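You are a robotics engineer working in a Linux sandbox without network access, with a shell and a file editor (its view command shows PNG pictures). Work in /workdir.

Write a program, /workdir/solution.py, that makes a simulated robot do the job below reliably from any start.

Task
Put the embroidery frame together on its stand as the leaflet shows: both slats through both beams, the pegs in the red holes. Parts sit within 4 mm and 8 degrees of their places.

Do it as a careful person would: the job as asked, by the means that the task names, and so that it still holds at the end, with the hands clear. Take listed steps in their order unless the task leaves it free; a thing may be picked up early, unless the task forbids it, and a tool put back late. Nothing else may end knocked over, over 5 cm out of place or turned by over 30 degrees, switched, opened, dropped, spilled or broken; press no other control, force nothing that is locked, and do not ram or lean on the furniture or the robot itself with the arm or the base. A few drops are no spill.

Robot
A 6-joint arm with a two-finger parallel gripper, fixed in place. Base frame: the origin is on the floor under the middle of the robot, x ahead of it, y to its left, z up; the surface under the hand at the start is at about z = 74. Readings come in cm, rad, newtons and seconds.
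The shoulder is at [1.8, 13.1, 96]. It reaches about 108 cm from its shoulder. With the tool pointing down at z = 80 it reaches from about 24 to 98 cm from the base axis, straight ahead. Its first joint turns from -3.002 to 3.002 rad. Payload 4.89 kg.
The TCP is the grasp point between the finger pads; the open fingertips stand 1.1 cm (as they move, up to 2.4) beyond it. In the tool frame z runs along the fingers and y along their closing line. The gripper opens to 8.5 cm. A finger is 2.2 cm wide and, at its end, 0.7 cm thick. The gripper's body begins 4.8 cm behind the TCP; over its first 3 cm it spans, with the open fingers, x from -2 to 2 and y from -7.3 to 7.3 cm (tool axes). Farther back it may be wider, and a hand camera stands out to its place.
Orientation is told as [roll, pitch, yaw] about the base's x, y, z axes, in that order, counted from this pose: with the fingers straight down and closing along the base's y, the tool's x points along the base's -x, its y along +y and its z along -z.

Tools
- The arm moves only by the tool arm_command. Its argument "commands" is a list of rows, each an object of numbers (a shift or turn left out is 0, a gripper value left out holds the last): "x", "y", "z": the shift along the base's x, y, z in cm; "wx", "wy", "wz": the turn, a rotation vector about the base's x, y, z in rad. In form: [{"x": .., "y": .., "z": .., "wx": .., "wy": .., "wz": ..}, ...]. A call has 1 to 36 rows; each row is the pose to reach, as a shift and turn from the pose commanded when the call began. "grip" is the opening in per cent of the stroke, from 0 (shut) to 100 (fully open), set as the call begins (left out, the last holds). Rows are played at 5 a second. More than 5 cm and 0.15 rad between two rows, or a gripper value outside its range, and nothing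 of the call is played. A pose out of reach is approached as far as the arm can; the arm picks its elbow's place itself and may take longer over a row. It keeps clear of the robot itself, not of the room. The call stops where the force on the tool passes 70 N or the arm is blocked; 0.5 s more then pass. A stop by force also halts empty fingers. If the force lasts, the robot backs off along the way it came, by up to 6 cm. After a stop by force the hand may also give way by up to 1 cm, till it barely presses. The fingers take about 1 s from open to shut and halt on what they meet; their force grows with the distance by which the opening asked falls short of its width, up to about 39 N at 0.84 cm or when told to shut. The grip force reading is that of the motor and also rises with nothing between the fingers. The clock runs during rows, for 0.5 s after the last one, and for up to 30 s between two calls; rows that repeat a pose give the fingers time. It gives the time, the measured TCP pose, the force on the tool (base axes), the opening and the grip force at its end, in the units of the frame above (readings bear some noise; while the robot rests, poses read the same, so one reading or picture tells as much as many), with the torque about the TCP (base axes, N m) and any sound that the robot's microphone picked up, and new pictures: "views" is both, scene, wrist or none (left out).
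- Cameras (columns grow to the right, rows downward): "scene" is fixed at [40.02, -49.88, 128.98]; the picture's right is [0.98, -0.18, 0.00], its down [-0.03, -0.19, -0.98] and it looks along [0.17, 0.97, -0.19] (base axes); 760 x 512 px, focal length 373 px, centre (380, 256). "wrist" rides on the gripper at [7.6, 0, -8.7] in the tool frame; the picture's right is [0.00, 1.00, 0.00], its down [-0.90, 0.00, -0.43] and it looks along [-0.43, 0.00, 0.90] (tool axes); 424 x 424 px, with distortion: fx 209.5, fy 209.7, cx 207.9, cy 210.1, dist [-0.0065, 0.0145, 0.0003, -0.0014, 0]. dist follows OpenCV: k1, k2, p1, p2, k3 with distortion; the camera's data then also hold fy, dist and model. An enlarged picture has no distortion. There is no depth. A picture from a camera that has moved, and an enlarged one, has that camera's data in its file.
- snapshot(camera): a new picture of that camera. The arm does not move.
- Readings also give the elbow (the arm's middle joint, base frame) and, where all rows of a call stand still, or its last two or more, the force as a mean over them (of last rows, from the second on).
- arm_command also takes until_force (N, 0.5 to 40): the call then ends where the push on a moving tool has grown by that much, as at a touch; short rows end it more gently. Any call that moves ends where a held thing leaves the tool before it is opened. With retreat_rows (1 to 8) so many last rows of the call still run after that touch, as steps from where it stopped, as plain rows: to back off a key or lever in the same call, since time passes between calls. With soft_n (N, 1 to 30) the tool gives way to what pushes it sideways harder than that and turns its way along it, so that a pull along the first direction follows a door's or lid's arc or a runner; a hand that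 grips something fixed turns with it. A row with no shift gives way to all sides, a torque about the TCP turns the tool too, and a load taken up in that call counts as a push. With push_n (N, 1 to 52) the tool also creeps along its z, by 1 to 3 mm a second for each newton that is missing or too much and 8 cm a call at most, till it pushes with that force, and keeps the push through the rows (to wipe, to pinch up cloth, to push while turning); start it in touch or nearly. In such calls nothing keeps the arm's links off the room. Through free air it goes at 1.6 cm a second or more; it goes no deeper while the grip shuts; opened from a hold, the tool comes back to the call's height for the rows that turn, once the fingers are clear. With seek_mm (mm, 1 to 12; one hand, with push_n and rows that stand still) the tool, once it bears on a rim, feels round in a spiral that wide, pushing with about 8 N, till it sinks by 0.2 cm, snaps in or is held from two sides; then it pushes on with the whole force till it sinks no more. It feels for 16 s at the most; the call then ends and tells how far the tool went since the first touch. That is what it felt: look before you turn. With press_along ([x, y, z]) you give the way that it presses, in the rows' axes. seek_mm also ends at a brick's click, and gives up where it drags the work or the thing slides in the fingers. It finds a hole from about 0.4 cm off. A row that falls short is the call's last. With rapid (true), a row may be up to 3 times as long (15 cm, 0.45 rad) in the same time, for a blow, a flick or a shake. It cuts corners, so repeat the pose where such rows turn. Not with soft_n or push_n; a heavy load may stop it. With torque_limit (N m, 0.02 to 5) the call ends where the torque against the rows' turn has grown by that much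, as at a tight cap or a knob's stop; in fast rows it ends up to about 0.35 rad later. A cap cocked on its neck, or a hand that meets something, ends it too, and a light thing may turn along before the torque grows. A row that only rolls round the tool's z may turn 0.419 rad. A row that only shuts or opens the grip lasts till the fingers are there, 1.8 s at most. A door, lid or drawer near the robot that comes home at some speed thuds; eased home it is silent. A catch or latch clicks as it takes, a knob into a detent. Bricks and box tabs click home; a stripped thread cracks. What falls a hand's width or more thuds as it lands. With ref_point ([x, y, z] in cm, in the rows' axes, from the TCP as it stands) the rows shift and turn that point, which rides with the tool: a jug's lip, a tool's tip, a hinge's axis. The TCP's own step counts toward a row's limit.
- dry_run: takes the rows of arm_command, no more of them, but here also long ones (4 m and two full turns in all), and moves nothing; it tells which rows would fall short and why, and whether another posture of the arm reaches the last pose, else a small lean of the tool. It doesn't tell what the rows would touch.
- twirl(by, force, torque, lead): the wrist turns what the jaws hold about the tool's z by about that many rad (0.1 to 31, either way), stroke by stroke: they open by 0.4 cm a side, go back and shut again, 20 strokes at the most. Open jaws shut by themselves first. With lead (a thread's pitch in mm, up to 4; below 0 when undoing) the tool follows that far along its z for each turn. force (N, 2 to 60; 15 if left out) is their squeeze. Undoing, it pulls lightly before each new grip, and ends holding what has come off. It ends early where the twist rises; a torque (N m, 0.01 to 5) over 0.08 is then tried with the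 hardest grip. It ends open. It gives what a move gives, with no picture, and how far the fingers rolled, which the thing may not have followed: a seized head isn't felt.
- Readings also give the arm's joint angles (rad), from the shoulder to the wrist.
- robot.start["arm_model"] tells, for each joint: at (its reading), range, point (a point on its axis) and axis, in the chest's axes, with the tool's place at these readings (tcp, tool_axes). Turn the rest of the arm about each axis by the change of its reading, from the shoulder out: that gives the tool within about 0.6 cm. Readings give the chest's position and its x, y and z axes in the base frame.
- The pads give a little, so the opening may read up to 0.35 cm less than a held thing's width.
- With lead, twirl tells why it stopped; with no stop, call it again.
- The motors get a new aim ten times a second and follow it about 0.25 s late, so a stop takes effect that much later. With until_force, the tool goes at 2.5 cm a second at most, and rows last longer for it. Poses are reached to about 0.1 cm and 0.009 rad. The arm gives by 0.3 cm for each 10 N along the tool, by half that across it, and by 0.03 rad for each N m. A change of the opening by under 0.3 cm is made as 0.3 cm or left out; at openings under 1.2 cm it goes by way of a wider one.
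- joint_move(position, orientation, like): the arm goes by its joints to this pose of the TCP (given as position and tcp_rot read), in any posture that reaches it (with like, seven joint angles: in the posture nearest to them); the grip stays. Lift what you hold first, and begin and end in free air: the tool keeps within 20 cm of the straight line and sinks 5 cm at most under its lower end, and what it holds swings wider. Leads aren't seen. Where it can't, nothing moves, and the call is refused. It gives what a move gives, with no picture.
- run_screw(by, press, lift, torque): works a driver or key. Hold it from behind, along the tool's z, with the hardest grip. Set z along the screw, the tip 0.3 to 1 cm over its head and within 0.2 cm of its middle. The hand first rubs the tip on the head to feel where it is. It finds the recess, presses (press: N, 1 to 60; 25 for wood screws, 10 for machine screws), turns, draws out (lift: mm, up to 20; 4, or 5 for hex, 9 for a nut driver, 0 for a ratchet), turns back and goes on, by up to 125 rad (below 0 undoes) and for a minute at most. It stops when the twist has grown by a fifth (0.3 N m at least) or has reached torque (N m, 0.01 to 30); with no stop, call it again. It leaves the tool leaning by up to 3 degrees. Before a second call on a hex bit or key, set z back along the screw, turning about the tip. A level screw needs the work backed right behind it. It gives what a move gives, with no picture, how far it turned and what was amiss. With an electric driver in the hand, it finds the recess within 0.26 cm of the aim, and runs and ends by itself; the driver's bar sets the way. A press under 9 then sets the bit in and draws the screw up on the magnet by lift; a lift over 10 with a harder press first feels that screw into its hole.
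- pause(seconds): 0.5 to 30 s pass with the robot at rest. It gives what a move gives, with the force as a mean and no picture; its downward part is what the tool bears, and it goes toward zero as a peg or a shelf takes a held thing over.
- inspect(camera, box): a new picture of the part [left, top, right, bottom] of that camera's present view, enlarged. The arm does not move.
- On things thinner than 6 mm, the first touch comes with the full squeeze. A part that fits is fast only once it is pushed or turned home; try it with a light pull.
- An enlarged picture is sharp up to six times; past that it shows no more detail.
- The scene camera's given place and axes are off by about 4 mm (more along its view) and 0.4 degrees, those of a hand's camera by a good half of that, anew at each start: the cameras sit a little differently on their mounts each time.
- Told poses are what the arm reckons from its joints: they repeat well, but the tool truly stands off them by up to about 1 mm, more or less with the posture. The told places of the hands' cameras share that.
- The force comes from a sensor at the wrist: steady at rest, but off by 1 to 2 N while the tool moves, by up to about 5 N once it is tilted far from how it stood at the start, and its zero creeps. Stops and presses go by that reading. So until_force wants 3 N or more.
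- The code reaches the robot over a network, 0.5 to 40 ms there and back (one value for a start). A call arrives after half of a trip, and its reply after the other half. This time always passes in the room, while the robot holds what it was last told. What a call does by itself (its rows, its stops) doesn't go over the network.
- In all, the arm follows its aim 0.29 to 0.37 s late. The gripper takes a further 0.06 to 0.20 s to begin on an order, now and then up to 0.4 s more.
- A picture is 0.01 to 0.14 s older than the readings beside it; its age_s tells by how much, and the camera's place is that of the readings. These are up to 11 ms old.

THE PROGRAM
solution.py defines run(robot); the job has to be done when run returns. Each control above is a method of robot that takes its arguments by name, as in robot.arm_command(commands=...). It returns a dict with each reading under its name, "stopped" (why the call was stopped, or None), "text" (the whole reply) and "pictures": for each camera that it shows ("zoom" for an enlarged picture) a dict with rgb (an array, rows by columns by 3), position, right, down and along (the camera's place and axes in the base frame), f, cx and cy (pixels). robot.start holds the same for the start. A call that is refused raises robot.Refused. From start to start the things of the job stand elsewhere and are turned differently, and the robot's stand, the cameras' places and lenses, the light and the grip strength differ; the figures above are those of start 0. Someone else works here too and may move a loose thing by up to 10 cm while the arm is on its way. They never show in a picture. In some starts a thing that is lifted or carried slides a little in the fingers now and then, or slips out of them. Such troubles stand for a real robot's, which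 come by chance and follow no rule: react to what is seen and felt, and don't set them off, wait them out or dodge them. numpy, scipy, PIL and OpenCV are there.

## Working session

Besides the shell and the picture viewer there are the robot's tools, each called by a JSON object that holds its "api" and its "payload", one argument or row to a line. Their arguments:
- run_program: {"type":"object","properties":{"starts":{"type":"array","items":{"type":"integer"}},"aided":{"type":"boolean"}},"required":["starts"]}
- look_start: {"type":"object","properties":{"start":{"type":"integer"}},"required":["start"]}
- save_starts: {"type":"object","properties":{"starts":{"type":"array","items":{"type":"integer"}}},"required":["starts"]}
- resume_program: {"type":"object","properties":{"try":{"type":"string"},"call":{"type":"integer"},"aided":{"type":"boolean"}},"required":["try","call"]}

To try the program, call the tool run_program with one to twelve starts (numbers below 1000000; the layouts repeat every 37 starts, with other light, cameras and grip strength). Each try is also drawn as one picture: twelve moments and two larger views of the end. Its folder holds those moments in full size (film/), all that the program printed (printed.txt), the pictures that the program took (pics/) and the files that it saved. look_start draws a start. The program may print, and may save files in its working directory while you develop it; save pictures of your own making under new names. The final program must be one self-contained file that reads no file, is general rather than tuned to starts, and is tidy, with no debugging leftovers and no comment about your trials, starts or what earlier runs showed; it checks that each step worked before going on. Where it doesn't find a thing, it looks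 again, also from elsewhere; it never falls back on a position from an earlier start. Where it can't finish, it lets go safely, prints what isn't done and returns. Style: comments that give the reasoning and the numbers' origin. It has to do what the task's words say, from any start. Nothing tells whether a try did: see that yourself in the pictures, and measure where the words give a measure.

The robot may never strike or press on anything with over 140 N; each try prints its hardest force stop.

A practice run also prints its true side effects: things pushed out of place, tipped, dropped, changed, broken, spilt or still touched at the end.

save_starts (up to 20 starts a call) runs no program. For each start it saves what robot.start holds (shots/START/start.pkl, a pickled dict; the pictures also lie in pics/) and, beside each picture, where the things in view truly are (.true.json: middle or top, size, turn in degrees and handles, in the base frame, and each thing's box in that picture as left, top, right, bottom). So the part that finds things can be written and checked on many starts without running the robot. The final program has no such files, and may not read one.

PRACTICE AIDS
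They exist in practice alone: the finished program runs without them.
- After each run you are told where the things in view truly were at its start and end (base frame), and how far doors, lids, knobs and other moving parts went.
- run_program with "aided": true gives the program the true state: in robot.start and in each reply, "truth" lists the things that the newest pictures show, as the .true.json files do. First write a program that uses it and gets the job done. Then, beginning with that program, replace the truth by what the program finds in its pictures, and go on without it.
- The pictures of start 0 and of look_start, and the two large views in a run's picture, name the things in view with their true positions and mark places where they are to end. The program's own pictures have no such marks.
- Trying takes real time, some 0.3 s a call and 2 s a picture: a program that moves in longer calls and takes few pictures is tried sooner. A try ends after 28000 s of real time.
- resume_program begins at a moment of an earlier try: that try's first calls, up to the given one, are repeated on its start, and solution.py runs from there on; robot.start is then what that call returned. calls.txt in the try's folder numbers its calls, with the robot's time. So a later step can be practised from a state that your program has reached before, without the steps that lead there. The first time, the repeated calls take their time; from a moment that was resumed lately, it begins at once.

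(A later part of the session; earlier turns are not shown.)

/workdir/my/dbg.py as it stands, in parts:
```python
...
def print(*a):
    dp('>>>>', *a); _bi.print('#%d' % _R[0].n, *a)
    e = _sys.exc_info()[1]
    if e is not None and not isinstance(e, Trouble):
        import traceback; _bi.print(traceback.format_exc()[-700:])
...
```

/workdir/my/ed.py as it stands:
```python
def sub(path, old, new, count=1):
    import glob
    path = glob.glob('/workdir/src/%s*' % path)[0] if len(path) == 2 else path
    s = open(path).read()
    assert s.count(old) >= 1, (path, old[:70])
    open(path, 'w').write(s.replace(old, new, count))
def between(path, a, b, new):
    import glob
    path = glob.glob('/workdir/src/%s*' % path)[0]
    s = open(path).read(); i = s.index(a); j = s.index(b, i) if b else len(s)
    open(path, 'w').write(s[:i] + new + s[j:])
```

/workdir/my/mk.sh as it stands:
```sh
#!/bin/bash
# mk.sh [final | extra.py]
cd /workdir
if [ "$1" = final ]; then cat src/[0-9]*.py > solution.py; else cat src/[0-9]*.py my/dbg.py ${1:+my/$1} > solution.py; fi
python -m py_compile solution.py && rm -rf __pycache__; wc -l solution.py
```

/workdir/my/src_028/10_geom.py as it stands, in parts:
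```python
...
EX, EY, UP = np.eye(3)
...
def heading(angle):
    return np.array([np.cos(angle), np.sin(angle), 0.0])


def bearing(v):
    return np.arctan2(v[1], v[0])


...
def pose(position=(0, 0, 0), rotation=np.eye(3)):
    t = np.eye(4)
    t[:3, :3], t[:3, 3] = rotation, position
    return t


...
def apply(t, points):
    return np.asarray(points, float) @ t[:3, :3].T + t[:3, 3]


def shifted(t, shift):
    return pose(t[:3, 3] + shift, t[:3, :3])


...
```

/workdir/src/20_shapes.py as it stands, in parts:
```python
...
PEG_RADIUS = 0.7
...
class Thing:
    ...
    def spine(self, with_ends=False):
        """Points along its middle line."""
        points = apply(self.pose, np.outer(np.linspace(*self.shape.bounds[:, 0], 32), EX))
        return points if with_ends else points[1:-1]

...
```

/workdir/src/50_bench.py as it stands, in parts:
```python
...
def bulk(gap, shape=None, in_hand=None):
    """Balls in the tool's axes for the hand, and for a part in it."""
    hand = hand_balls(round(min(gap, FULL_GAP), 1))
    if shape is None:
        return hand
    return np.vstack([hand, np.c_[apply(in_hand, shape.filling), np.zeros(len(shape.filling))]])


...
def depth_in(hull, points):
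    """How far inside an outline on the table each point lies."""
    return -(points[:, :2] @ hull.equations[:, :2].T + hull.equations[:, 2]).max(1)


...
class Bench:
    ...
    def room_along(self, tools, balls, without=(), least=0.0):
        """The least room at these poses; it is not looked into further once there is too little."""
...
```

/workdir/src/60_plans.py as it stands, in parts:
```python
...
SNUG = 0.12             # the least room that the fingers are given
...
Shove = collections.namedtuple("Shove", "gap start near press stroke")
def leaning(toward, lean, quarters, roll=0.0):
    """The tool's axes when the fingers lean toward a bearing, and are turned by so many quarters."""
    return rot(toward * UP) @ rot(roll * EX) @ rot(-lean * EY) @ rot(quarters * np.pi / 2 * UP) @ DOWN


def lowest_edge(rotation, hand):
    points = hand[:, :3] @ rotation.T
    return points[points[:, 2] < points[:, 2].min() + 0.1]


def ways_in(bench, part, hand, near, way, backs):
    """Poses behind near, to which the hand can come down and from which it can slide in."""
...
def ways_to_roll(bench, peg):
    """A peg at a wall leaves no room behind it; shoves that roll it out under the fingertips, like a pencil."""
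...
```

```bash
cd /workdir/my && tail -12 e27_edge.txt | cut -c1-120; python - <<'E'
import glob,re
for f in sorted(glob.glob('../runs/0[12]*/dbg.txt')+glob.glob('../runs/03*/dbg.txt')):
    L=open(f).read().split('\n')
    for i,l in enumerate(L):
        if l.startswith('== take peg'):
            m=re.search(r'at \[(.*?)\].*cost (\S+) along (\S+) fingers \[(.*?)\] gap (\S+)',l)
            if not m: continue
            fg=list(map(float,m.group(4).split())); z=float(m.group(1).split()[2])
            if fg[0]>0.55 and abs(fg[1])<0.02 and float(m.group(3)) in (-2.0,-2.4): continue
            res='?';tz=''
            for k in L[i+1:i+25]:
                if 'close_on' in k or re.search(r' take<',k): tz=re.search(r'\[(.*?)\]',k).group(1).split(',')[2]
                if 'in hand off' in k: res='ok'; break
                if k.startswith('>>>>'): res=k[24:70]; break
            print(f.split('/')[2],'z',z,'cost',m.group(2),'along',m.group(3),fg,'gap',m.group(5),'tcp',tz,res)
E
```

```text
(5, -12.22, 0, -180) roll g0 w[ 0.  -2.4] z[ 0.5 -0.  -0.9] ->[  5.  -13.1] | roll g0 w[-0.  -3.5] z[ 0.5 -0.  -0.9] ->[
(5, -12.36, 0, 165) roll g0 w[-0.6 -2.3] z[ 0.7  0.4 -0.7] ->[  4.8 -13.2] | roll g0 w[-0.9 -3.4] z[ 0.7  0.4 -0.7] ->[ 
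(5, -12.36, 0, 15) roll g0 w[ 0.6 -2.3] z[ 0.5  0.1 -0.9] ->[  5.2 -13.2] | FETCH w1.4 7s
(8, -12.22, 0, 0) roll g0 w[ 0.  -1.7] z[ 0.6  0.6 -0.5] ->[  8.  -12.7] | FETCH w4.6 8s
(8, -12.22, 0, -180) push g9 w[3.5 0. ] z[ 0.8  0.2 -0.6] ->[ 11.3 -12.2] | NOTHING 24s
(8, -12.36, 0, 165) NOTHING 11s
(8, -12.36, 0, 15) roll g0 w[ 0.4 -1.6] z[ 0.4  0.8 -0.5] ->[  8.1 -12.8] | roll g0 w[ 0.6 -2.3] z[ 0.7  0.2 -0.7] ->[  
(11, -12.22, 0, 0) NOTHING 10s
(11, -12.22, 0, -180) NOTHING 15s
(11, -12.36, 0, 165) roll g0 w[-0.6 -2.3] z[ 0.2  0.8 -0.5] ->[ 10.8 -13.2] | roll g0 w[-0.9 -3.4] z[ 0.2  0.8 -0.5] ->[
(11, -12.36, 0, 15) NOTHING 8s
14 of 88 without a way; shoves 71
014_start0 z 74.7 cost 0.0 along -1.5 [0.0, 0.0, -1.0] gap 3.0 tcp  76.61 ok
014_start0 z 74.7 cost 1.3 along -2.5 [-0.34, 0.0, -0.94] gap 3.0 tcp  76.77 ok
014_start0 z 74.7 cost 2.5 along -1.5 [0.0, 0.0, -1.0] gap 4.2 tcp  76.57 ok
014_start0 z 74.7 cost 2.0 along -1.5 [0.0, 0.12, -0.99] gap 3.0 tcp  76.8 ok
014_start43 z 74.7 cost 0.2 along -0.5 [0.0, 0.0, -1.0] gap 3.0 tcp  76.57 ok
014_start8 z 74.7 cost 0.9 along -2.5 [0.0, 0.0, -1.0] gap 3.0 tcp  76.62 ok
014_start8 z 74.7 cost 0.2 along -2.5 [0.0, 0.0, -1.0] gap 3.0 tcp  76.58 ok
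014_start8 z 74.7 cost 2.5 along -1.5 [0.0, 0.0, -1.0] gap 4.2 tcp  76.6 ok
019_start12 z 74.7 cost 1.2 along -2.5 [-0.34, 0.0, -0.94] gap 3.0 tcp  76.81 ok
019_start12 z 74.7 cost 7.9 along -0.5 [-0.31, -0.26, -0.92] gap 4.2 tcp  77.63 the fingers did not close on the peg.
019_start12 z 74.7 cost 5.7 along -0.5 [-0.31, -0.14, -0.94] gap 3.1 tcp  76.88 ok
019_start13 z 74.7 cost 1.3 along -0.5 [-0.34, 0.0, -0.94] gap 3.0 tcp  76.81 ok
019_start13 z 74.7 cost 3.5 along -2.5 [0.34, 0.11, -0.93] gap 3.0 tcp  77.03 ok
019_start16 z 74.7 cost 4.7 along -0.5 [-0.34, 0.11, -0.93] gap 1.9 tcp  77.07 ok
019_start20 z 74.7 cost 0.6 along -1.5 [0.0, 0.0, -1.0] gap 3.0 tcp  76.61 ok
019_start20 z 74.7 cost 2.5 along -1.5 [0.0, 0.0, -1.0] gap 4.2 tcp  76.6 ok
019_start20 z 74.7 cost 5.7 along -2.5 [0.31, -0.14, -0.94] gap 4.2 tcp  76.87 ok
019_start20 z 74.7 cost 2.6 along -0.5 [0.0, 0.12, -0.99] gap 3.0 tcp  76.85 ok
019_start22 z 74.7 cost 2.0 along -1.5 [0.0, 0.0, -1.0] gap 1.9 tcp  76.65 ok
019_start27 z 74.7 cost 0.5 along -2.5 [0.0, 0.0, -1.0] gap 3.0 tcp  76.55 ok
019_start27 z 74.7 cost 1.0 along -0.5 [-0.34, 0.0, -0.94] gap 3.0 tcp  76.82 ok
019_start27 z 74.7 cost 1.2 along -2.5 [-0.34, 0.0, -0.94] gap 3.0 tcp  76.78 ok
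019_start29 z 74.7 cost 0.0 along -1.5 [0.0, 0.0, -1.0] gap 3.0 tcp  76.61 ok
019_start29 z 74.7 cost 8.0 along -2.5 [-0.31, -0.37, -0.88] gap 4.2 tcp  77.17 ok
019_start3 z 74.7 cost 2.5 along -1.5 [0.0, 0.0, -1.0] gap 4.2 tcp  76.58 ok
019_start3 z 74.7 cost 1.8 along -1.5 [-0.34, 0.0, -0.94] gap 2.4 tcp  76.84 ok
019_start34 z 74.7 cost 2.8 along -2.5 [-0.64, 0.0, -0.77] gap 3.0 tcp  76.74 ok
019_start36 z 74.7 cost 6.2 along -1.5 [-0.34, -0.23, -0.91] gap 1.9 tcp  77.19 ok
019_start36 z 74.7 cost 0.0 along -1.5 [0.0, 0.0, -1.0] gap 3.0 tcp  76.61 ok
019_start7 z 74.7 cost 2.3 along -0.5 [0.0, 0.12, -0.99] gap 3.0 tcp  76.78 ok
019_start7 z 74.7 cost 3.7 along -2.5 [0.31, 0.14, -0.94] gap 4.2 tcp  76.83 ok
020_start10 z 74.7 cost 0.0 along -1.5 [0.0, 0.0, -1.0] gap 3.0 tcp  76.6 ok
020_start10 z 74.7 cost 0.0 along -1.5 [0.0, 0.0, -1.0] gap 3.0 tcp  76.61 ok
020_start11 z 74.7 cost 0.0 along -1.5 [0.0, 0.0, -1.0] gap 3.0 tcp  76.62 ok
020_start11 z 74.7 cost 0.0 along -1.5 [0.0, 0.0, -1.0] gap 3.0 tcp  76.62 ok
020_start12 z 74.7 cost 2.8 along -2.5 [0.0, -0.12, -0.99] gap 3.0 tcp  76.82 ok
020_start12 z 74.7 cost 0.8 along -1.5 [-0.34, 0.0, -0.94] gap 3.0 tcp  76.86 ok
020_start12 z 74.7 cost 0.0 along -1.5 [0.0, 0.0, -1.0] gap 3.0 tcp  76.59 ok
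020_start14 z 74.7 cost 0.0 along -1.5 [0.0, 0.0, -1.0] gap 3.0 tcp  76.63 ok
020_start14 z 74.7 cost 0.7 along -0.5 [0.0, 0.0, -1.0] gap 3.0 tcp  76.61 ok
020_start17 z 74.7 cost 0.0 along -1.5 [0.0, 0.0, -1.0] gap 3.0 tcp  76.61 ok
020_start17 z 74.7 cost 0.0 along -1.5 [0.0, 0.0, -1.0] gap 3.0 tcp  76.58 ok
020_start18 z 74.7 cost 1.3 along -2.5 [-0.34, 0.0, -0.94] gap 3.0 tcp  76.78 ok
020_start18 z 74.7 cost 0.0 along -1.5 [0.0, 0.0, -1.0] gap 3.0 tcp  76.59 ok
020_start4 z 74.7 cost 0.0 along -1.5 [0.0, 0.0, -1.0] gap 3.0 tcp  76.59 ok
020_start4 z 74.7 cost 0.0 along -1.5 [0.0, 0.0, -1.0] gap 3.0 tcp  76.59 ok
020_start4 z 74.7 cost 4.3 along -0.7 [0.0, 0.0, -1.0] gap 6.2 tcp  76.37 ok
020_start4 z 74.7 cost 0.0 along -1.5 [0.0, 0.0, -1.0] gap 3.0 tcp  76.57 ok
020_start5 z 74.7 cost 1.3 along -0.5 [0.34, 0.0, -0.94] gap 3.0 tcp  76.82 ok
020_start7 z 74.7 cost 0.7 along -2.5 [0.0, 0.0, -1.0] gap 3.0 tcp  76.6 ok
020_start7 z 74.7 cost 2.3 along -0.5 [0.0, 0.12, -0.99] gap 3.0 tcp  76.87 ok
020_start7 z 74.7 cost 0.0 along -1.5 [0.0, 0.0, -1.0] gap 3.0 tcp  76.58 ok
020_start7 z 74.7 cost 0.0 along -1.5 [0.0, 0.0, -1.0] gap 3.0 tcp  76.57 ok
020_start9 z 74.7 cost 0.8 along -1.5 [-0.34, 0.0, -0.94] gap 3.0 tcp  76.8 the peg is not where it was.
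020_start9 z 74.7 cost 3.0 along -0.7 [0.0, 0.0, -1.0] gap 6.2 tcp  76.36 ok
020_start9 z 74.7 cost 0.0 along -1.5 [0.0, 0.0, -1.0] gap 3.0 tcp  76.55 ok
021_start19 z 74.7 cost 0.5 along -0.5 [0.0, 0.0, -1.0] gap 3.0 tcp  76.57 ok
021_start19 z 74.7 cost 0.0 along -1.5 [0.0, 0.0, -1.0] gap 3.0 tcp  76.61 ok
021_start21 z 74.7 cost 0.0 along -1.5 [0.0, 0.0, -1.0] gap 3.0 tcp  76.6 ok
021_start21 z 74.7 cost 3.7 along -0.7 [0.0, 0.0, -1.0] gap 6.2 tcp  76.36 ok
021_start21 z 74.7 cost 0.0 along -1.5 [0.0, 0.0, -1.0] gap 3.0 tcp  76.57 ok
021_start21 z 74.7 cost 0.6 along -2.5 [0.0, 0.0, -1.0] gap 3.0 tcp  76.53 the peg has moved.
021_start21 z 74.7 cost 0.6 along -1.5 [0.0, 0.0, -1.0] gap 3.0 tcp  76.54 the peg is not where it was.
021_start21 z 74.7 cost 0.4 along -1.5 [0.0, 0.0, -1.0] gap 3.0 tcp  76.57 the peg has moved.
021_start21 z 74.7 cost 0.8 along -1.5 [0.0, 0.0, -1.0] gap 3.0 tcp  76.59 the peg has moved.
021_start21 z 74.7 cost 0.4 along -1.5 [0.0, 0.0, -1.0] gap 3.0 tcp  76.57 the peg is not where it was.
021_start21 z 74.7 cost 0.4 along -1.5 [0.0, 0.0, -1.0] gap 3.0 tcp  76.58 the peg is not where it was.
021_start23 z 74.7 cost 0.0 along -1.5 [0.0, 0.0, -1.0] gap 3.0 tcp  76.6 ok
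021_start23 z 74.7 cost 0.0 along -1.5 [0.0, 0.0, -1.0] gap 3.0 tcp  76.58 ok
021_start23 z 74.7 cost 0.0 along -1.5 [0.0, 0.0, -1.0] gap 3.0 tcp  76.58 ok
021_start23 z 74.7 cost 0.0 along -1.5 [0.0, 0.0, -1.0] gap 3.0 tcp  76.59 ok
021_start24 z 74.7 cost 0.0 along -1.5 [0.0, 0.0, -1.0] gap 3.0 tcp  76.58 ok
021_start24 z 74.7 cost 3.0 along -1.5 [0.0, 0.12, -0.99] gap 2.4 tcp  76.82 ok
021_start24 z 74.7 cost 2.0 along -1.5 [0.0, 0.0, -1.0] gap 1.9 tcp  76.57 ok
021_start25 z 74.7 cost 2.7 along -1.5 [0.0, 0.12, -0.99] gap 2.4 tcp  76.87 ok
021_start25 z 74.7 cost 0.0 along -1.5 [0.0, 0.0, -1.0] gap 3.0 tcp  76.52 ok
021_start26 z 74.7 cost 0.9 along -1.5 [-0.34, 0.0, -0.94] gap 3.0 tcp  76.81 the peg is not where it was.
021_start26 z 74.7 cost 0.3 along -0.5 [0.0, 0.0, -1.0] gap 3.0 tcp  76.63 ok
021_start26 z 74.7 cost 5.2 along -0.7 [0.0, 0.64, -0.77] gap 6.2 tcp  76.57 ok
021_start26 z 74.7 cost 0.2 along -2.5 [0.0, 0.0, -1.0] gap 3.0 tcp  76.58 ok
021_start30 z 74.7 cost 0.0 along -1.5 [0.0, 0.0, -1.0] gap 3.0 tcp  76.53 ok
021_start30 z 74.7 cost 1.0 along -2.5 [-0.34, 0.0, -0.94] gap 3.0 tcp  76.83 ok
021_start30 z 74.7 cost 0.2 along -2.5 [0.0, 0.0, -1.0] gap 3.0 tcp  76.58 ok
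021_start32 z 74.7 cost 2.6 along -0.5 [-0.64, 0.0, -0.77] gap 3.0 tcp  76.75 ok
021_start32 z 74.7 cost 2.7 along -2.5 [0.0, 0.0, -1.0] gap 4.2 tcp  76.52 ok
021_start33 z 74.7 cost 6.7 along -0.5 [-0.34, 0.23, -0.91] gap 1.9 tcp  77.16 ok
021_start33 z 74.7 cost 2.5 along -1.5 [0.0, 0.0, -1.0] gap 4.2 tcp  76.62 ok
021_start33 z 74.7 cost 2.1 along -1.5 [0.0, 0.12, -0.99] gap 3.0 tcp  76.8 ok
022_start2 z 74.7 cost 1.2 along -2.5 [-0.34, 0.0, -0.94] gap 3.0 tcp  76.82 ok
022_start21 z 74.7 cost 3.6 along -0.7 [0.0, 0.0, -1.0] gap 6.2 tcp  76.36 ok
022_start21 z 74.7 cost 2.0 along -0.5 [-0.34, 0.0, -0.94] gap 2.4 tcp  76.87 ok
022_start35 z 74.7 cost 0.0 along -1.5 [0.0, 0.0, -1.0] gap 3.0 tcp  76.59 ok
022_start35 z 74.7 cost 4.2 along -0.5 [-0.64, -0.09, -0.76] gap 3.0 tcp  76.95 ok
022_start35 z 74.7 cost 2.1 along -0.5 [-0.64, 0.0, -0.77] gap 3.0 tcp  76.76 ok
022_start39 z 74.7 cost 0.0 along -1.5 [0.0, 0.0, -1.0] gap 3.0 tcp  76.57 ok
022_start39 z 74.7 cost 1.2 along -2.5 [-0.34, 0.0, -0.94] gap 3.0 tcp  76.81 ok
022_start40 z 74.7 cost 2.5 along -1.5 [0.0, 0.0, -1.0] gap 4.2 tcp  76.6 ok
022_start40 z 74.7 cost 0.8 along -1.5 [-0.34, 0.0, -0.94] gap 3.0 tcp  76.84 ok
022_start41 z 74.7 cost 0.0 along -1.5 [0.0, 0.0, -1.0] gap 3.0 tcp  76.63 ok
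022_start41 z 74.7 cost 0.0 along -1.5 [0.0, 0.0, -1.0] gap 3.0 tcp  76.64 ok
022_start41 z 74.7 cost 4.7 along -0.7 [0.0, 0.0, -1.0] gap 5.6 tcp  76.31 ok
022_start42 z 74.7 cost 1.3 along -0.5 [0.34, 0.0, -0.94] gap 3.0 tcp  76.8 ok
022_start44 z 74.7 cost 0.8 along -1.5 [0.34, 0.0, -0.94] gap 3.0 tcp  76.85 ok
022_start44 z 74.7 cost 2.3 along -0.5 [0.0, 0.12, -0.99] gap 3.0 tcp  76.84 ok
022_start44 z 74.7 cost 2.0 along -0.5 [0.0, 0.12, -0.99] gap 3.0 tcp  76.9 ok
022_start44 z 74.7 cost 0.0 along -1.5 [0.0, 0.0, -1.0] gap 3.0 tcp  76.61 ok
022_start45 z 74.7 cost 1.6 along -2.5 [0.0, 0.0, -1.0] gap 3.0 tcp  76.59 ok
022_start45 z 74.7 cost 0.2 along -2.5 [0.0, 0.0, -1.0] gap 3.0 tcp  76.52 ok
022_start58 z 74.7 cost 0.0 along -1.5 [0.0, 0.0, -1.0] gap 3.0 tcp  76.57 ok
022_start58 z 74.7 cost 3.7 along -0.7 [0.0, 0.0, -1.0] gap 6.2 tcp  76.31 ok
022_start58 z 74.7 cost 0.0 along -1.5 [0.0, 0.0, -1.0] gap 3.0 tcp  76.54 ok
022_start76 z 74.7 cost 1.2 along -2.5 [-0.34, 0.0, -0.94] gap 3.0 tcp  76.79 ok
022_start95 z 74.7 cost 0.0 along -1.5 [0.0, 0.0, -1.0] gap 3.0 tcp  76.56 ok
022_start95 z 74.7 cost 1.5 along -2.5 [0.0, 0.0, -1.0] gap 3.0 tcp  76.56 ok
022_start95 z 74.7 cost 3.5 along -0.7 [0.0, 0.0, -1.0] gap 6.2 tcp  76.31 ok
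023_start46 z 74.7 cost 0.8 along -1.5 [-0.34, 0.0, -0.94] gap 3.0 tcp  76.8 ok
023_start46 z 74.7 cost 3.0 along -0.7 [0.0, 0.0, -1.0] gap 6.2 tcp  76.35 ok
023_start46 z 74.7 cost 0.0 along -1.5 [0.0, 0.0, -1.0] gap 3.0 tcp  76.58 ok
023_start46 z 74.7 cost 0.0 along -1.5 [0.0, 0.0, -1.0] gap 3.0 tcp  76.57 ok
023_start47 z 74.7 cost 0.0 along -1.5 [0.0, 0.0, -1.0] gap 3.0 tcp  76.62 ok
023_start47 z 74.7 cost 0.0 along -1.5 [0.0, 0.0, -1.0] gap 3.0 tcp  76.6 ok
023_start49 z 74.7 cost 2.9 along -2.5 [0.0, -0.12, -0.99] gap 3.0 tcp  76.86 ok
023_start49 z 74.7 cost 0.8 along -1.5 [-0.34, 0.0, -0.94] gap 3.0 tcp  76.89 ok
023_start49 z 74.7 cost 0.0 along -1.5 [0.0, 0.0, -1.0] gap 3.0 tcp  76.57 ok
023_start49 z 80.65 cost 2.2 along -1.5 [0.0, 0.0, -1.0] gap 3.0 tcp  82.78 ok
023_start49 z 74.7 cost 0.0 along -1.5 [0.0, 0.0, -1.0] gap 3.0 tcp  76.57 ok
023_start50 z 74.7 cost 1.2 along -0.5 [-0.34, 0.0, -0.94] gap 3.0 tcp  76.82 ok
023_start50 z 74.7 cost 3.9 along -0.7 [0.0, 0.34, -0.94] gap 6.2 tcp  76.6 ok
023_start50 z 74.7 cost 0.6 along -2.5 [0.0, 0.0, -1.0] gap 3.0 tcp  76.57 ok
023_start51 z 74.7 cost 0.8 along -0.5 [0.0, 0.0, -1.0] gap 3.0 tcp  76.62 ok
023_start51 z 74.7 cost 0.0 along -1.5 [0.0, 0.0, -1.0] gap 3.0 tcp  76.63 ok
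023_start53 z 74.7 cost 1.0 along -2.5 [0.34, 0.0, -0.94] gap 3.0 tcp  76.8 ok
023_start53 z 74.7 cost 1.0 along -1.5 [0.0, 0.0, -1.0] gap 3.0 tcp  76.58 ok
023_start54 z 74.7 cost 0.0 along -1.5 [0.0, 0.0, -1.0] gap 3.0 tcp  76.63 ok
023_start54 z 74.7 cost 0.0 along -1.5 [0.0, 0.0, -1.0] gap 3.0 tcp  76.57 ok
023_start55 z 74.7 cost 0.0 along -1.5 [0.0, 0.0, -1.0] gap 3.0 tcp  76.59 ok
023_start57 z 74.7 cost 0.6 along -1.5 [0.0, 0.0, -1.0] gap 3.0 tcp  76.61 ok
023_start57 z 74.7 cost 2.5 along -1.5 [0.0, 0.0, -1.0] gap 4.2 tcp  76.6 ok
023_start57 z 74.7 cost 5.8 along -2.5 [0.31, -0.14, -0.94] gap 4.2 tcp  76.78 ok
023_start57 z 74.7 cost 2.5 along -0.5 [0.0, 0.12, -0.99] gap 3.0 tcp  76.82 ok
024_start59 z 74.7 cost 0.0 along -1.5 [0.0, 0.0, -1.0] gap 3.0 tcp  76.63 ok
024_start60 z 74.7 cost 0.0 along -1.5 [0.0, 0.0, -1.0] gap 3.0 tcp  76.64 ok
024_start60 z 74.7 cost 0.0 along -1.5 [0.0, 0.0, -1.0] gap 3.0 tcp  76.6 ok
024_start60 z 74.7 cost 0.0 along -1.5 [0.0, 0.0, -1.0] gap 3.0 tcp  76.57 ok
024_start60 z 74.7 cost 0.0 along -1.5 [0.0, 0.0, -1.0] gap 3.0 tcp  76.58 ok
024_start61 z 74.7 cost 0.0 along -1.5 [0.0, 0.0, -1.0] gap 3.0 tcp  76.56 ok
024_start62 z 74.7 cost 2.6 along -2.5 [0.0, 0.12, -0.99] gap 3.0 tcp  76.88 ok
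024_start62 z 74.7 cost 1.8 along -1.5 [0.34, 0.0, -0.94] gap 3.0 tcp  76.82 ok
024_start62 z 74.7 cost 1.9 along -0.5 [0.0, 0.0, -1.0] gap 2.4 tcp  76.57 ok
024_start62 z 74.7 cost 2.0 along -2.5 [0.34, 0.0, -0.94] gap 3.0 tcp  76.8 ok
024_start63 z 74.7 cost 0.9 along -1.5 [-0.34, 0.0, -0.94] gap 3.0 tcp  76.81 ok
024_start63 z 74.81 cost 0.2 along -2.5 [0.0, 0.0, -1.0] gap 3.0 tcp  76.66 ok
024_start63 z 74.7 cost 0.5 along -0.5 [0.0, 0.0, -1.0] gap 3.0 tcp  76.58 ok
024_start63 z 74.7 cost 0.0 along -1.5 [0.0, 0.0, -1.0] gap 3.0 tcp  76.62 ok
024_start63 z 74.7 cost 0.0 along -1.5 [0.0, 0.0, -1.0] gap 3.0 tcp  76.63 ok
024_start63 z 74.84 cost 1.6 along -1.5 [-0.64, 0.0, -0.77] gap 3.0 tcp  76.84 ok
024_start64 z 74.7 cost 0.3 along -2.5 [0.0, 0.0, -1.0] gap 3.0 tcp  76.58 ok
024_start65 z 74.7 cost 0.0 along -1.5 [0.0, 0.0, -1.0] gap 3.0 tcp  76.56 ok
024_start66 z 74.7 cost 0.0 along -1.5 [0.0, 0.0, -1.0] gap 3.0 tcp  76.6 ok
024_start66 z 74.7 cost 4.6 along -0.7 [-0.0, -0.64, -0.77] gap 6.2 tcp  76.54 ok
024_start66 z 74.7 cost 4.6 along -0.7 [-0.0, -0.64, -0.77] gap 6.2 tcp  76.52 ok
024_start67 z 74.7 cost 1.0 along -2.5 [-0.34, 0.0, -0.94] gap 3.0 tcp  76.84 ok
024_start67 z 74.7 cost 0.0 along -1.5 [0.0, 0.0, -1.0] gap 3.0 tcp  76.63 ok
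024_start68 z 74.7 cost 0.0 along -1.5 [0.0, 0.0, -1.0] gap 3.0 tcp  76.63 ok
024_start69 z 74.7 cost 3.5 along -0.5 [-0.34, -0.11, -0.93] gap 3.0 tcp  77.07 ok
024_start69 z 74.7 cost 2.7 along -2.5 [0.0, 0.0, -1.0] gap 4.2 tcp  76.56 ok
024_start70 z 74.7 cost 2.5 along -1.5 [0.0, 0.0, -1.0] gap 4.2 tcp  76.6 the peg is not where it was.
024_start70 z 74.7 cost 5.9 along -0.5 [-0.64, 0.09, -0.76] gap 1.9 tcp  77.0 ok
025_start71 z 74.63 cost 3.0 along -1.5 [-0.64, 0.0, -0.77] gap 3.0 tcp  76.92 ok
025_start72 z 74.7 cost 0.0 along -1.5 [0.0, 0.0, -1.0] gap 3.0 tcp  76.63 ok
025_start72 z 74.7 cost 2.1 along -0.5 [-0.64, 0.0, -0.77] gap 3.0 tcp  76.72 ok
025_start72 z 74.7 cost 0.0 along -1.5 [0.0, 0.0, -1.0] gap 3.0 tcp  76.6 ok
025_start72 z 74.7 cost 4.4 along -0.5 [-0.58, -0.27, -0.77] gap 4.2 tcp  76.65 ok
025_start73 z 74.7 cost 0.8 along -1.5 [-0.34, 0.0, -0.94] gap 3.0 tcp  76.84 ok
025_start73 z 74.7 cost 0.0 along -1.5 [0.0, 0.0, -1.0] gap 3.0 tcp  76.64 ok
025_start73 z 74.7 cost 0.1 along -1.5 [0.0, 0.0, -1.0] gap 3.0 tcp  76.58 ok
025_start73 z 76.7 cost 2.1 along -1.5 [0.0, 0.0, -1.0] gap 3.0 tcp  78.78 ok
025_start74 z 74.7 cost 0.0 along -1.5 [0.0, 0.0, -1.0] gap 3.0 tcp  76.61 ok
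025_start74 z 74.7 cost 1.4 along -2.5 [-0.34, 0.0, -0.94] gap 3.0 tcp  76.81 ok
025_start74 z 74.7 cost 2.5 along -1.5 [0.0, 0.0, -1.0] gap 4.2 tcp  76.65 ok
025_start74 z 74.7 cost 1.8 along -1.5 [0.0, 0.12, -0.99] gap 3.0 tcp  76.8 ok
025_start74 z 74.7 cost 2.6 along -1.5 [0.0, 0.12, -0.99] gap 3.0 tcp  76.79 ok
025_start74 z 74.7 cost 0.0 along -1.5 [0.0, 0.0, -1.0] gap 3.0 tcp  76.57 ok
025_start75 z 74.7 cost 0.0 along -1.5 [0.0, 0.0, -1.0] gap 3.0 tcp  76.58 ok
025_start77 z 74.7 cost 2.5 along -1.5 [0.0, 0.0, -1.0] gap 4.2 tcp  76.64 ok
025_start79 z 74.7 cost 2.0 along -0.5 [0.34, 0.0, -0.94] gap 2.4 tcp  76.81 ok
025_start80 z 74.7 cost 0.2 along -2.5 [0.0, 0.0, -1.0] gap 3.0 tcp  76.56 ok
025_start80 z 74.7 cost 0.2 along -0.5 [0.0, 0.0, -1.0] gap 3.0 tcp  76.58 ok
025_start80 z 74.7 cost 0.0 along -1.5 [0.0, 0.0, -1.0] gap 3.0 tcp  76.58 ok
025_start81 z 74.7 cost 0.8 along -1.5 [0.34, 0.0, -0.94] gap 3.0 tcp  76.87 ok
025_start81 z 74.7 cost 2.2 along -0.5 [0.0, 0.12, -0.99] gap 3.0 tcp  76.85 ok
025_start81 z 74.7 cost 2.2 along -0.5 [0.0, 0.12, -0.99] gap 3.0 tcp  76.8 ok
025_start81 z 74.7 cost 0.0 along -1.5 [0.0, 0.0, -1.0] gap 3.0 tcp  76.61 ok
025_start81 z 74.7 cost 0.0 along -1.5 [0.0, 0.0, -1.0] gap 3.0 tcp  76.6 ok
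025_start82 z 74.7 cost 0.8 along -2.5 [0.0, 0.0, -1.0] gap 3.0 tcp  76.57 ok
025_start82 z 74.7 cost 0.2 along -2.5 [0.0, 0.0, -1.0] gap 3.0 tcp  76.59 ok
026_start84 z 74.7 cost 0.0 along -1.5 [0.0, 0.0, -1.0] gap 3.0 tcp  76.6 ok
026_start84 z 74.7 cost 0.0 along -1.5 [0.0, 0.0, -1.0] gap 3.0 tcp  76.55 ok
026_start85 z 74.7 cost 0.0 along -1.5 [0.0, 0.0, -1.0] gap 3.0 tcp  76.57 ok
026_start85 z 74.7 cost 0.0 along -1.5 [0.0, 0.0, -1.0] gap 3.0 tcp  76.56 ok
026_start86 z 74.7 cost 3.0 along -0.7 [0.0, 0.0, -1.0] gap 6.2 tcp  76.35 ok
026_start86 z 74.7 cost 1.2 along -2.5 [-0.34, 0.0, -0.94] gap 3.0 tcp  76.8 ok
026_start86 z 74.7 cost 0.0 along -1.5 [0.0, 0.0, -1.0] gap 3.0 tcp  76.52 ok
026_start87 z 74.7 cost 1.0 along -0.5 [-0.34, 0.0, -0.94] gap 3.0 tcp  76.83 ok
026_start87 z 74.7 cost 3.9 along -0.7 [0.0, 0.34, -0.94] gap 6.2 tcp  76.61 ok
026_start87 z 74.7 cost 0.6 along -2.5 [0.0, 0.0, -1.0] gap 3.0 tcp  76.62 ok
026_start88 z 74.7 cost 0.0 along -1.5 [0.0, 0.0, -1.0] gap 3.0 tcp  76.61 ok
026_start88 z 74.7 cost 0.7 along -0.5 [0.0, 0.0, -1.0] gap 3.0 tcp  76.58 ok
026_start89 z 74.7 cost 0.0 along -1.5 [0.0, 0.0, -1.0] gap 3.0 tcp  76.57 ok
026_start90 z 74.7 cost 1.0 along -2.5 [0.34, 0.0, -0.94] gap 3.0 tcp  76.76 ok
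026_start90 z 74.7 cost 0.0 along -1.5 [0.0, 0.0, -1.0] gap 3.0 tcp  76.58 ok
026_start92 z 74.7 cost 1.3 along -2.5 [-0.34, 0.0, -0.94] gap 3.0 tcp  76.77 ok
026_start93 z 74.7 cost 0.5 along -0.5 [0.0, 0.0, -1.0] gap 3.0 tcp  76.61 ok
026_start94 z 74.7 cost 2.5 along -1.5 [0.0, 0.0, -1.0] gap 4.2 tcp  76.6 ok
026_start94 z 74.7 cost 5.6 along -2.5 [0.31, -0.14, -0.94] gap 4.2 tcp  76.86 ok
026_start94 z 74.7 cost 0.6 along -1.5 [0.0, 0.0, -1.0] gap 3.0 tcp  76.63 ok
026_start94 z 74.7 cost 2.5 along -2.5 [-0.64, 0.0, -0.77] gap 3.0 tcp  76.71 ok
026_start94 z 74.7 cost 0.0 along -1.5 [0.0, 0.0, -1.0] gap 3.0 tcp  76.56 ok
026_start94 z 74.7 cost 0.0 along -1.5 [0.0, 0.0, -1.0] gap 3.0 tcp  76.61 ok
028_start100 z 74.7 cost 0.9 along -1.5 [-0.34, 0.0, -0.94] gap 3.0 tcp  76.82 ok
028_start100 z 74.7 cost 0.2 along -2.5 [0.0, 0.0, -1.0] gap 3.0 tcp  76.55 ok
028_start100 z 74.7 cost 0.7 along -0.5 [0.0, 0.0, -1.0] gap 3.0 tcp  76.59 ok
028_start100 z 74.7 cost 0.0 along -1.5 [0.0, 0.0, -1.0] gap 3.0 tcp  76.54 ok
028_start101 z 74.7 cost 0.8 along -2.5 [0.0, 0.0, -1.0] gap 3.0 tcp  76.53 ok
028_start102 z 74.7 cost 0.0 along -1.5 [0.0, 0.0, -1.0] gap 3.0 tcp  76.56 ok
028_start103 z 74.7 cost 0.0 along -1.5 [0.0, 0.0, -1.0] gap 3.0 tcp  76.65 the peg is not where it was.
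028_start103 z 74.7 cost 4.6 along -0.7 [-0.0, -0.64, -0.77] gap 6.2 tcp  76.55 ok
028_start104 z 74.7 cost 0.0 along -1.5 [0.0, 0.0, -1.0] gap 3.0 tcp  76.6 ok
028_start104 z 74.7 cost 1.0 along -2.5 [-0.34, 0.0, -0.94] gap 3.0 tcp  76.82 ok
028_start105 z 74.7 cost 0.0 along -1.5 [0.0, 0.0, -1.0] gap 3.0 tcp  76.58 ok
028_start106 z 74.7 cost 2.5 along -1.5 [-0.64, 0.0, -0.77] gap 3.0 tcp  76.75 ok
028_start106 z 74.7 cost 2.7 along -2.5 [0.0, 0.0, -1.0] gap 4.2 tcp  76.63 ok
028_start107 z 74.7 cost 2.5 along -1.5 [0.0, 0.0, -1.0] gap 4.2 tcp  76.59 ok
028_start107 z 74.77 cost 7.3 along -0.5 [-0.64, 0.19, -0.74] gap 1.9 tcp  77.17 ok
028_start108 z 74.7 cost 2.9 along -2.5 [-0.64, 0.0, -0.77] gap 3.0 tcp  76.71 ok
028_start109 z 74.7 cost 0.0 along -1.5 [0.0, 0.0, -1.0] gap 3.0 tcp  76.57 ok
028_start109 z 74.7 cost 2.2 along -0.5 [-0.64, 0.0, -0.77] gap 3.0 tcp  76.74 ok
028_start109 z 74.98 cost 4.2 along -0.5 [-0.64, -0.09, -0.76] gap 3.0 tcp  77.27 ok
028_start110 z 74.7 cost 0.8 along -1.5 [-0.34, 0.0, -0.94] gap 3.0 tcp  76.82 ok
028_start110 z 74.7 cost 0.1 along -1.5 [0.0, 0.0, -1.0] gap 3.0 tcp  76.56 ok
028_start111 z 74.7 cost 0.0 along -1.5 [0.0, 0.0, -1.0] gap 3.0 tcp  76.56 ok
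028_start111 z 74.7 cost 1.4 along -2.5 [-0.34, 0.0, -0.94] gap 3.0 tcp  76.78 ok
028_start111 z 74.7 cost 2.5 along -1.5 [0.0, 0.12, -0.99] gap 3.0 tcp  76.88 ok
028_start111 z 74.7 cost 2.5 along -1.5 [0.0, 0.0, -1.0] gap 4.2 tcp  76.56 ok
028_start111 z 74.7 cost 3.6 along -2.5 [0.31, -0.14, -0.94] gap 4.2 tcp  76.81 ok
030_start108 z 74.7 cost 5.0 along -2.5 [0.34, 0.11, -0.93] gap 2.4 tcp  77.63 the fingers did not close on the peg.
030_start108 z 74.7 cost 4.8 along -2.5 [0.34, 0.0, -0.94] gap 2.4 tcp  76.86 ok
```

```bash
cd /workdir && python - <<'E'
import sys; sys.path.insert(0,'my')
from ed import *
between('60','def ways_to_roll','def plan_shoving','''def ways_to_roll(bench, peg):
    """A peg at a wall leaves no room behind it; shoves that roll it out under the fingertips, like a pencil."""
    hand, side = bulk(0.0), heading(bearing(peg.axis) + np.pi / 2)
    gaps = [bench.gaps(peg.spine() + k * 1.5 * side, [peg]).min() for k in (-1, 0, 1)]
    way = side * np.sign(gaps[2] - gaps[0])
    if max(gaps) < gaps[1] + 0.5 or depth_in(bench.table, peg.spine() + 3 * way).min() < 4:
        return
    # It rolls half as far as the fingers go, till it is at their rear edge; so that should be well behind it.
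    for behind, lean, along, toward, quarters in itertools.product(
            (1.0, 0.45, 0.1), (0, 0.5, 0.85, 1.05), (-1.5, -0.6, -2.4),
            bearing(way) + np.arange(16) * np.pi / 8, range(4)):
        rotation = leaning(toward, lean, quarters)
        edge = lowest_edge(rotation, hand)
        top = apply(peg.pose, along * EX) + (PEG_RADIUS + 0.2) * UP
        near = pose(top - edge.mean(0) - (behind + ((edge - edge.mean(0)) @ way).min()) * way, rotation)
        stroke = (2 * behind + 1.5) * way
        path = (shifted(near, k * stroke - low * UP) for k in (0, 0.5, 1) for low in (0.4, 0))
        if bench.room_along(path, hand, [peg], SNUG) > 0:
            for start in ways_in(bench, peg, hand, near, heading(toward), (0, 2, 4, 7)):
                # The tips' edges are rounded: the touch comes up to 3 mm lower than square ones would make it.
                yield Shove(0.0, start, near, 0.85, stroke)


''')
E
my/mk.sh; cd my; export OMP_NUM_THREADS=1 OPENBLAS_NUM_THREADS=1; nohup sh -c "python t27.py edge > e27_edge.txt; python t27.py plate > e27_plate.txt; python t27.py near > e27_near.txt" >/dev/null 2>&1 &
```

```text
2205 solution.py
```

{"api": "resume_program", "payload": {
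  "try": "028_start108",
  "call": 372
}}

```text
start 108: the program ran to its end; ended at 1185 s after 105 calls; force stops 0; side effects: none; picture: runs/031_start108/film.png
truly, at the start (base frame, cm): frame stand middle [57.0, 56.7, 76.6], turned -45.0 degrees; frame beam middle [43.2, 66.3, 75.6], turned 136.0 degrees; frame beam middle [42.0, 77.8, 75.6], turned -56.0 degrees; frame slat middle [76.5, 30.0, 76.3], turned -64.0 degrees; frame slat middle [83.7, 33.6, 76.3], turned -64.0 degrees; frame peg middle [20.9, 75.4, 74.7], turned -133.0 degrees; frame peg middle [19.5, 84.3, 74.7], turned -7.0 degrees; frame peg middle [40.9, 94.3, 74.7], turned -175.0 degrees; frame peg middle [28.2, 64.5, 74.7], turned -124.0 degrees; slat rest middle [80.1, 31.8, 74.9], turned -64.0 degrees
truly, at the end (base frame, cm): frame stand middle [56.8, 56.9, 76.6], turned -45.0 degrees; frame beam middle [50.7, 62.9, 79.6], turned 135.0 degrees; frame beam middle [62.7, 50.9, 79.6], turned -45.0 degrees; frame slat middle [51.0, 51.2, 79.5], turned 135.0 degrees; frame slat middle [62.5, 62.5, 79.5], turned 135.0 degrees; frame peg middle [55.4, 46.9, 80.6], turned 46.0 degrees; frame peg middle [46.6, 55.6, 80.6], turned -151.0 degrees; frame peg middle [66.8, 58.1, 80.6], turned 11.0 degrees; frame peg middle [58.2, 66.9, 80.6], turned 101.0 degrees; slat rest middle [80.1, 31.8, 74.9], turned -64.0 degrees; frame leaflet middle [85.7, 82.4, 87.3], turned -41.0 degrees
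#105 The frame is put together.
```

```bash
cd /workdir/my && grep -E "shove|== take|>>>>|fit look_closely peg" ../runs/031_start108/dbg.txt | sed 's/gap /g/; s/TOUCH.*/TOUCH/' | cut -c1-150 | head -40; for f in edge plate near; do echo $f; grep -E "NOTHING|without" e27_$f.txt | sed 's/g0 //g' | cut -c1-150; done
```

```text
    fit look_closely peg q0.94 [43.35 60.73 74.7 ] y-120.63 t[0. 0.] moved [-0. -0.  0.] [ 0.   -0.   -0.03]
    fit look_closely peg q0.94 [43.34 60.73 74.7 ] y-120.66 t[0. 0.] moved [ 0. -0.  0.] [ 0.   -0.   -0.05]
 #35 t980 travel<shove<work_on r15 [44.88, 64.54, 87.82] g8.53 F[-0.1, -1.7, 1.1] 
 #36 t985 shove<work_on<advance r21 [44.89, 64.57, 78.1] g0.00 F[-0.2, -1.4, 1.1] 
 #37 t987 shove<work_on<advance r10 [43.81, 62.85, 78.07] g0.00 F[-0.1, -0.7, 1.0] 
 #38 t989 shove<work_on<advance r9 [43.8, 62.86, 77.64] g0.00 F[-0.2, -1.2, 2.0] stopped in row 8: TOUCH
 #39 t992 shove<work_on<advance r12 [41.79, 64.03, 77.61] g0.00 F[0.0, -1.3, 0.9] 
 #40 t994 shove<work_on<advance r5 [41.79, 64.01, 78.04] g0.00 F[-0.2, -1.4, 0.9] 
 #41 t996 shove<work_on<advance r6 [43.87, 62.82, 78.08] g0.00 F[-0.2, -0.9, 1.0] 
 #42 t998 shove<work_on<advance r5 [44.87, 64.49, 78.06] g0.00 F[-0.3, -1.5, 0.8] 
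 #45 picture look<scan<shove
    fit look_closely peg q0.99 [43.11 60.82 74.7 ] y-118.29 t[ 0. -0.] moved [0. 0. 0.] [-0.   -0.    0.09]
 #48 t1020 travel<shove<work_on r16 [44.4, 63.41, 87.81] g8.53 F[-0.3, -1.2, 1.3] 
 #49 t1024 shove<work_on<advance r21 [44.5, 63.45, 78.08] g0.00 F[-0.4, -1.2, 1.3] 
 #50 t1026 shove<work_on<advance r9 [44.49, 63.46, 77.65] g0.00 F[-0.1, -1.3, 2.2] stopped in row 7: TOUCH
 #51 t1030 shove<work_on<advance r16 [41.35, 65.12, 77.68] g0.00 F[-0.1, -1.2, 1.0] 
 #52 t1032 shove<work_on<advance r5 [41.35, 65.12, 78.11] g0.00 F[0.0, -1.2, 0.7] 
 #53 t1034 shove<work_on<advance r8 [44.43, 63.47, 78.13] g0.00 F[-0.3, -1.0, 1.2] 
 #56 picture look<scan<shove
    fit look_closely peg q0.97 [42.84 60.94 74.7 ] y-119.11 t[-0.  0.] moved [-0.  0.  0.] [0.   0.   0.06]
 #59 t1057 travel<shove<work_on r15 [45.65, 66.24, 87.81] g8.53 F[-0.2, -1.4, 1.0] 
 #60 t1062 shove<work_on<advance r21 [45.62, 66.25, 78.04] g0.00 F[-0.2, -2.0, 1.4] 
 #61 t1066 shove<work_on<advance r18 [43.71, 62.8, 78.08] g0.00 F[-0.1, -1.0, 1.0] 
 #62 t1068 shove<work_on<advance r9 [43.72, 62.8, 77.65] g0.00 F[0.1, -1.5, 2.2] stopped in row 7: TOUCH
 #63 t1072 shove<work_on<advance r16 [40.65, 64.47, 77.66] g0.00 F[0.1, -1.4, 1.0] 
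 #64 t1074 shove<work_on<advance r5 [40.65, 64.47, 78.05] g0.00 F[-0.1, -1.5, 0.5] 
 #65 t1076 shove<work_on<advance r9 [43.74, 62.77, 78.06] g0.00 F[-0.3, -1.2, 1.2] 
 #66 t1079 shove<work_on<advance r10 [45.65, 66.22, 78.06] g0.00 F[0.0, -1.2, 1.1] 
 #69 picture look<scan<shove
    fit look_closely peg q0.96 [42.34 61.2  74.7 ] y-120.18 t[ 0. -0.] moved [0. 0. 0.] [-0.   -0.    0.02]
== take peg at [42.34 61.2  74.7 ] y-120.18 t[0. 0.] cost 4.8 along -2.5 fingers [ 0.34  0.11 -0.93] g1.9 goal [33.53 66.53 74.7 ] y33.14 t[0. 0.]
    fit look_closely peg q0.93 [33.58 66.57 74.7 ] y33.25 t[0. 0.] moved [ 0. -0. -0.] [ 0.   -0.   -0.08]
== take peg at [33.58 66.57 74.7 ] y33.25 t[0. 0.] cost 1.1 along -2.0 fingers [ 0.77  0.   -0.64] g3.0 goal [58.19 66.81 79.95] y-47.15 t[-90.  -0.]
>>>> The frame is put together.
edge
(-8, 12.36, 0, -165) NOTHING 14s
(8, 12.36, 0, -165) NOTHING 13s
(11, 12.22, 0, 0) NOTHING 13s
(11, 12.36, 0, -15) NOTHING 8s
plate
neargrep: e27_plate.txt: No such file or directory
grep: e27_near.txt: No such file or directory
```

```bash
cd /workdir && python - <<'E'
import sys; sys.path.insert(0,'my')
from ed import *
sub('60','''        stroke = (2 * behind + 1.5) * way
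''','''        stroke = (2 * behind + 1.5) * (way - 0.15 * UP)     # sinking a little keeps the fingers on it
''')
E
my/mk.sh
```

```text
2205 solution.py
```

{"api": "resume_program", "payload": {
  "try": "028_start108",
  "call": 372
}}

```text
start 108: the program ran to its end; ended at 1307 s after 157 calls; force stops 0; side effects: none; picture: runs/032_start108/film.png
truly, at the start (base frame, cm): frame stand middle [57.0, 56.7, 76.6], turned -45.0 degrees; frame beam middle [43.2, 66.3, 75.6], turned 136.0 degrees; frame beam middle [42.0, 77.8, 75.6], turned -56.0 degrees; frame slat middle [76.5, 30.0, 76.3], turned -64.0 degrees; frame slat middle [83.7, 33.6, 76.3], turned -64.0 degrees; frame peg middle [20.9, 75.4, 74.7], turned -133.0 degrees; frame peg middle [19.5, 84.3, 74.7], turned -7.0 degrees; frame peg middle [40.9, 94.3, 74.7], turned -175.0 degrees; frame peg middle [28.2, 64.5, 74.7], turned -124.0 degrees; slat rest middle [80.1, 31.8, 74.9], turned -64.0 degrees
truly, at the end (base frame, cm): frame stand middle [56.8, 56.9, 76.6], turned -45.0 degrees; frame beam middle [50.7, 62.9, 79.6], turned 135.0 degrees; frame beam middle [62.7, 50.9, 79.6], turned -45.0 degrees; frame slat middle [51.0, 51.2, 79.5], turned 135.0 degrees; frame slat middle [62.5, 62.5, 79.5], turned 135.0 degrees; frame peg middle [55.4, 46.9, 80.6], turned 46.0 degrees; frame peg middle [46.6, 55.6, 80.6], turned -151.0 degrees; frame peg middle [66.8, 58.1, 80.6], turned 11.0 degrees; frame peg middle [58.2, 66.9, 80.6], turned -27.0 degrees; slat rest middle [80.1, 31.8, 74.9], turned -64.0 degrees; frame leaflet middle [85.7, 82.4, 87.3], turned -41.0 degrees
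#52 Looking again, for the fingers did not close on the peg.
#75 Looking again, for the fingers did not close on the peg.
#157 The frame is put together.
```

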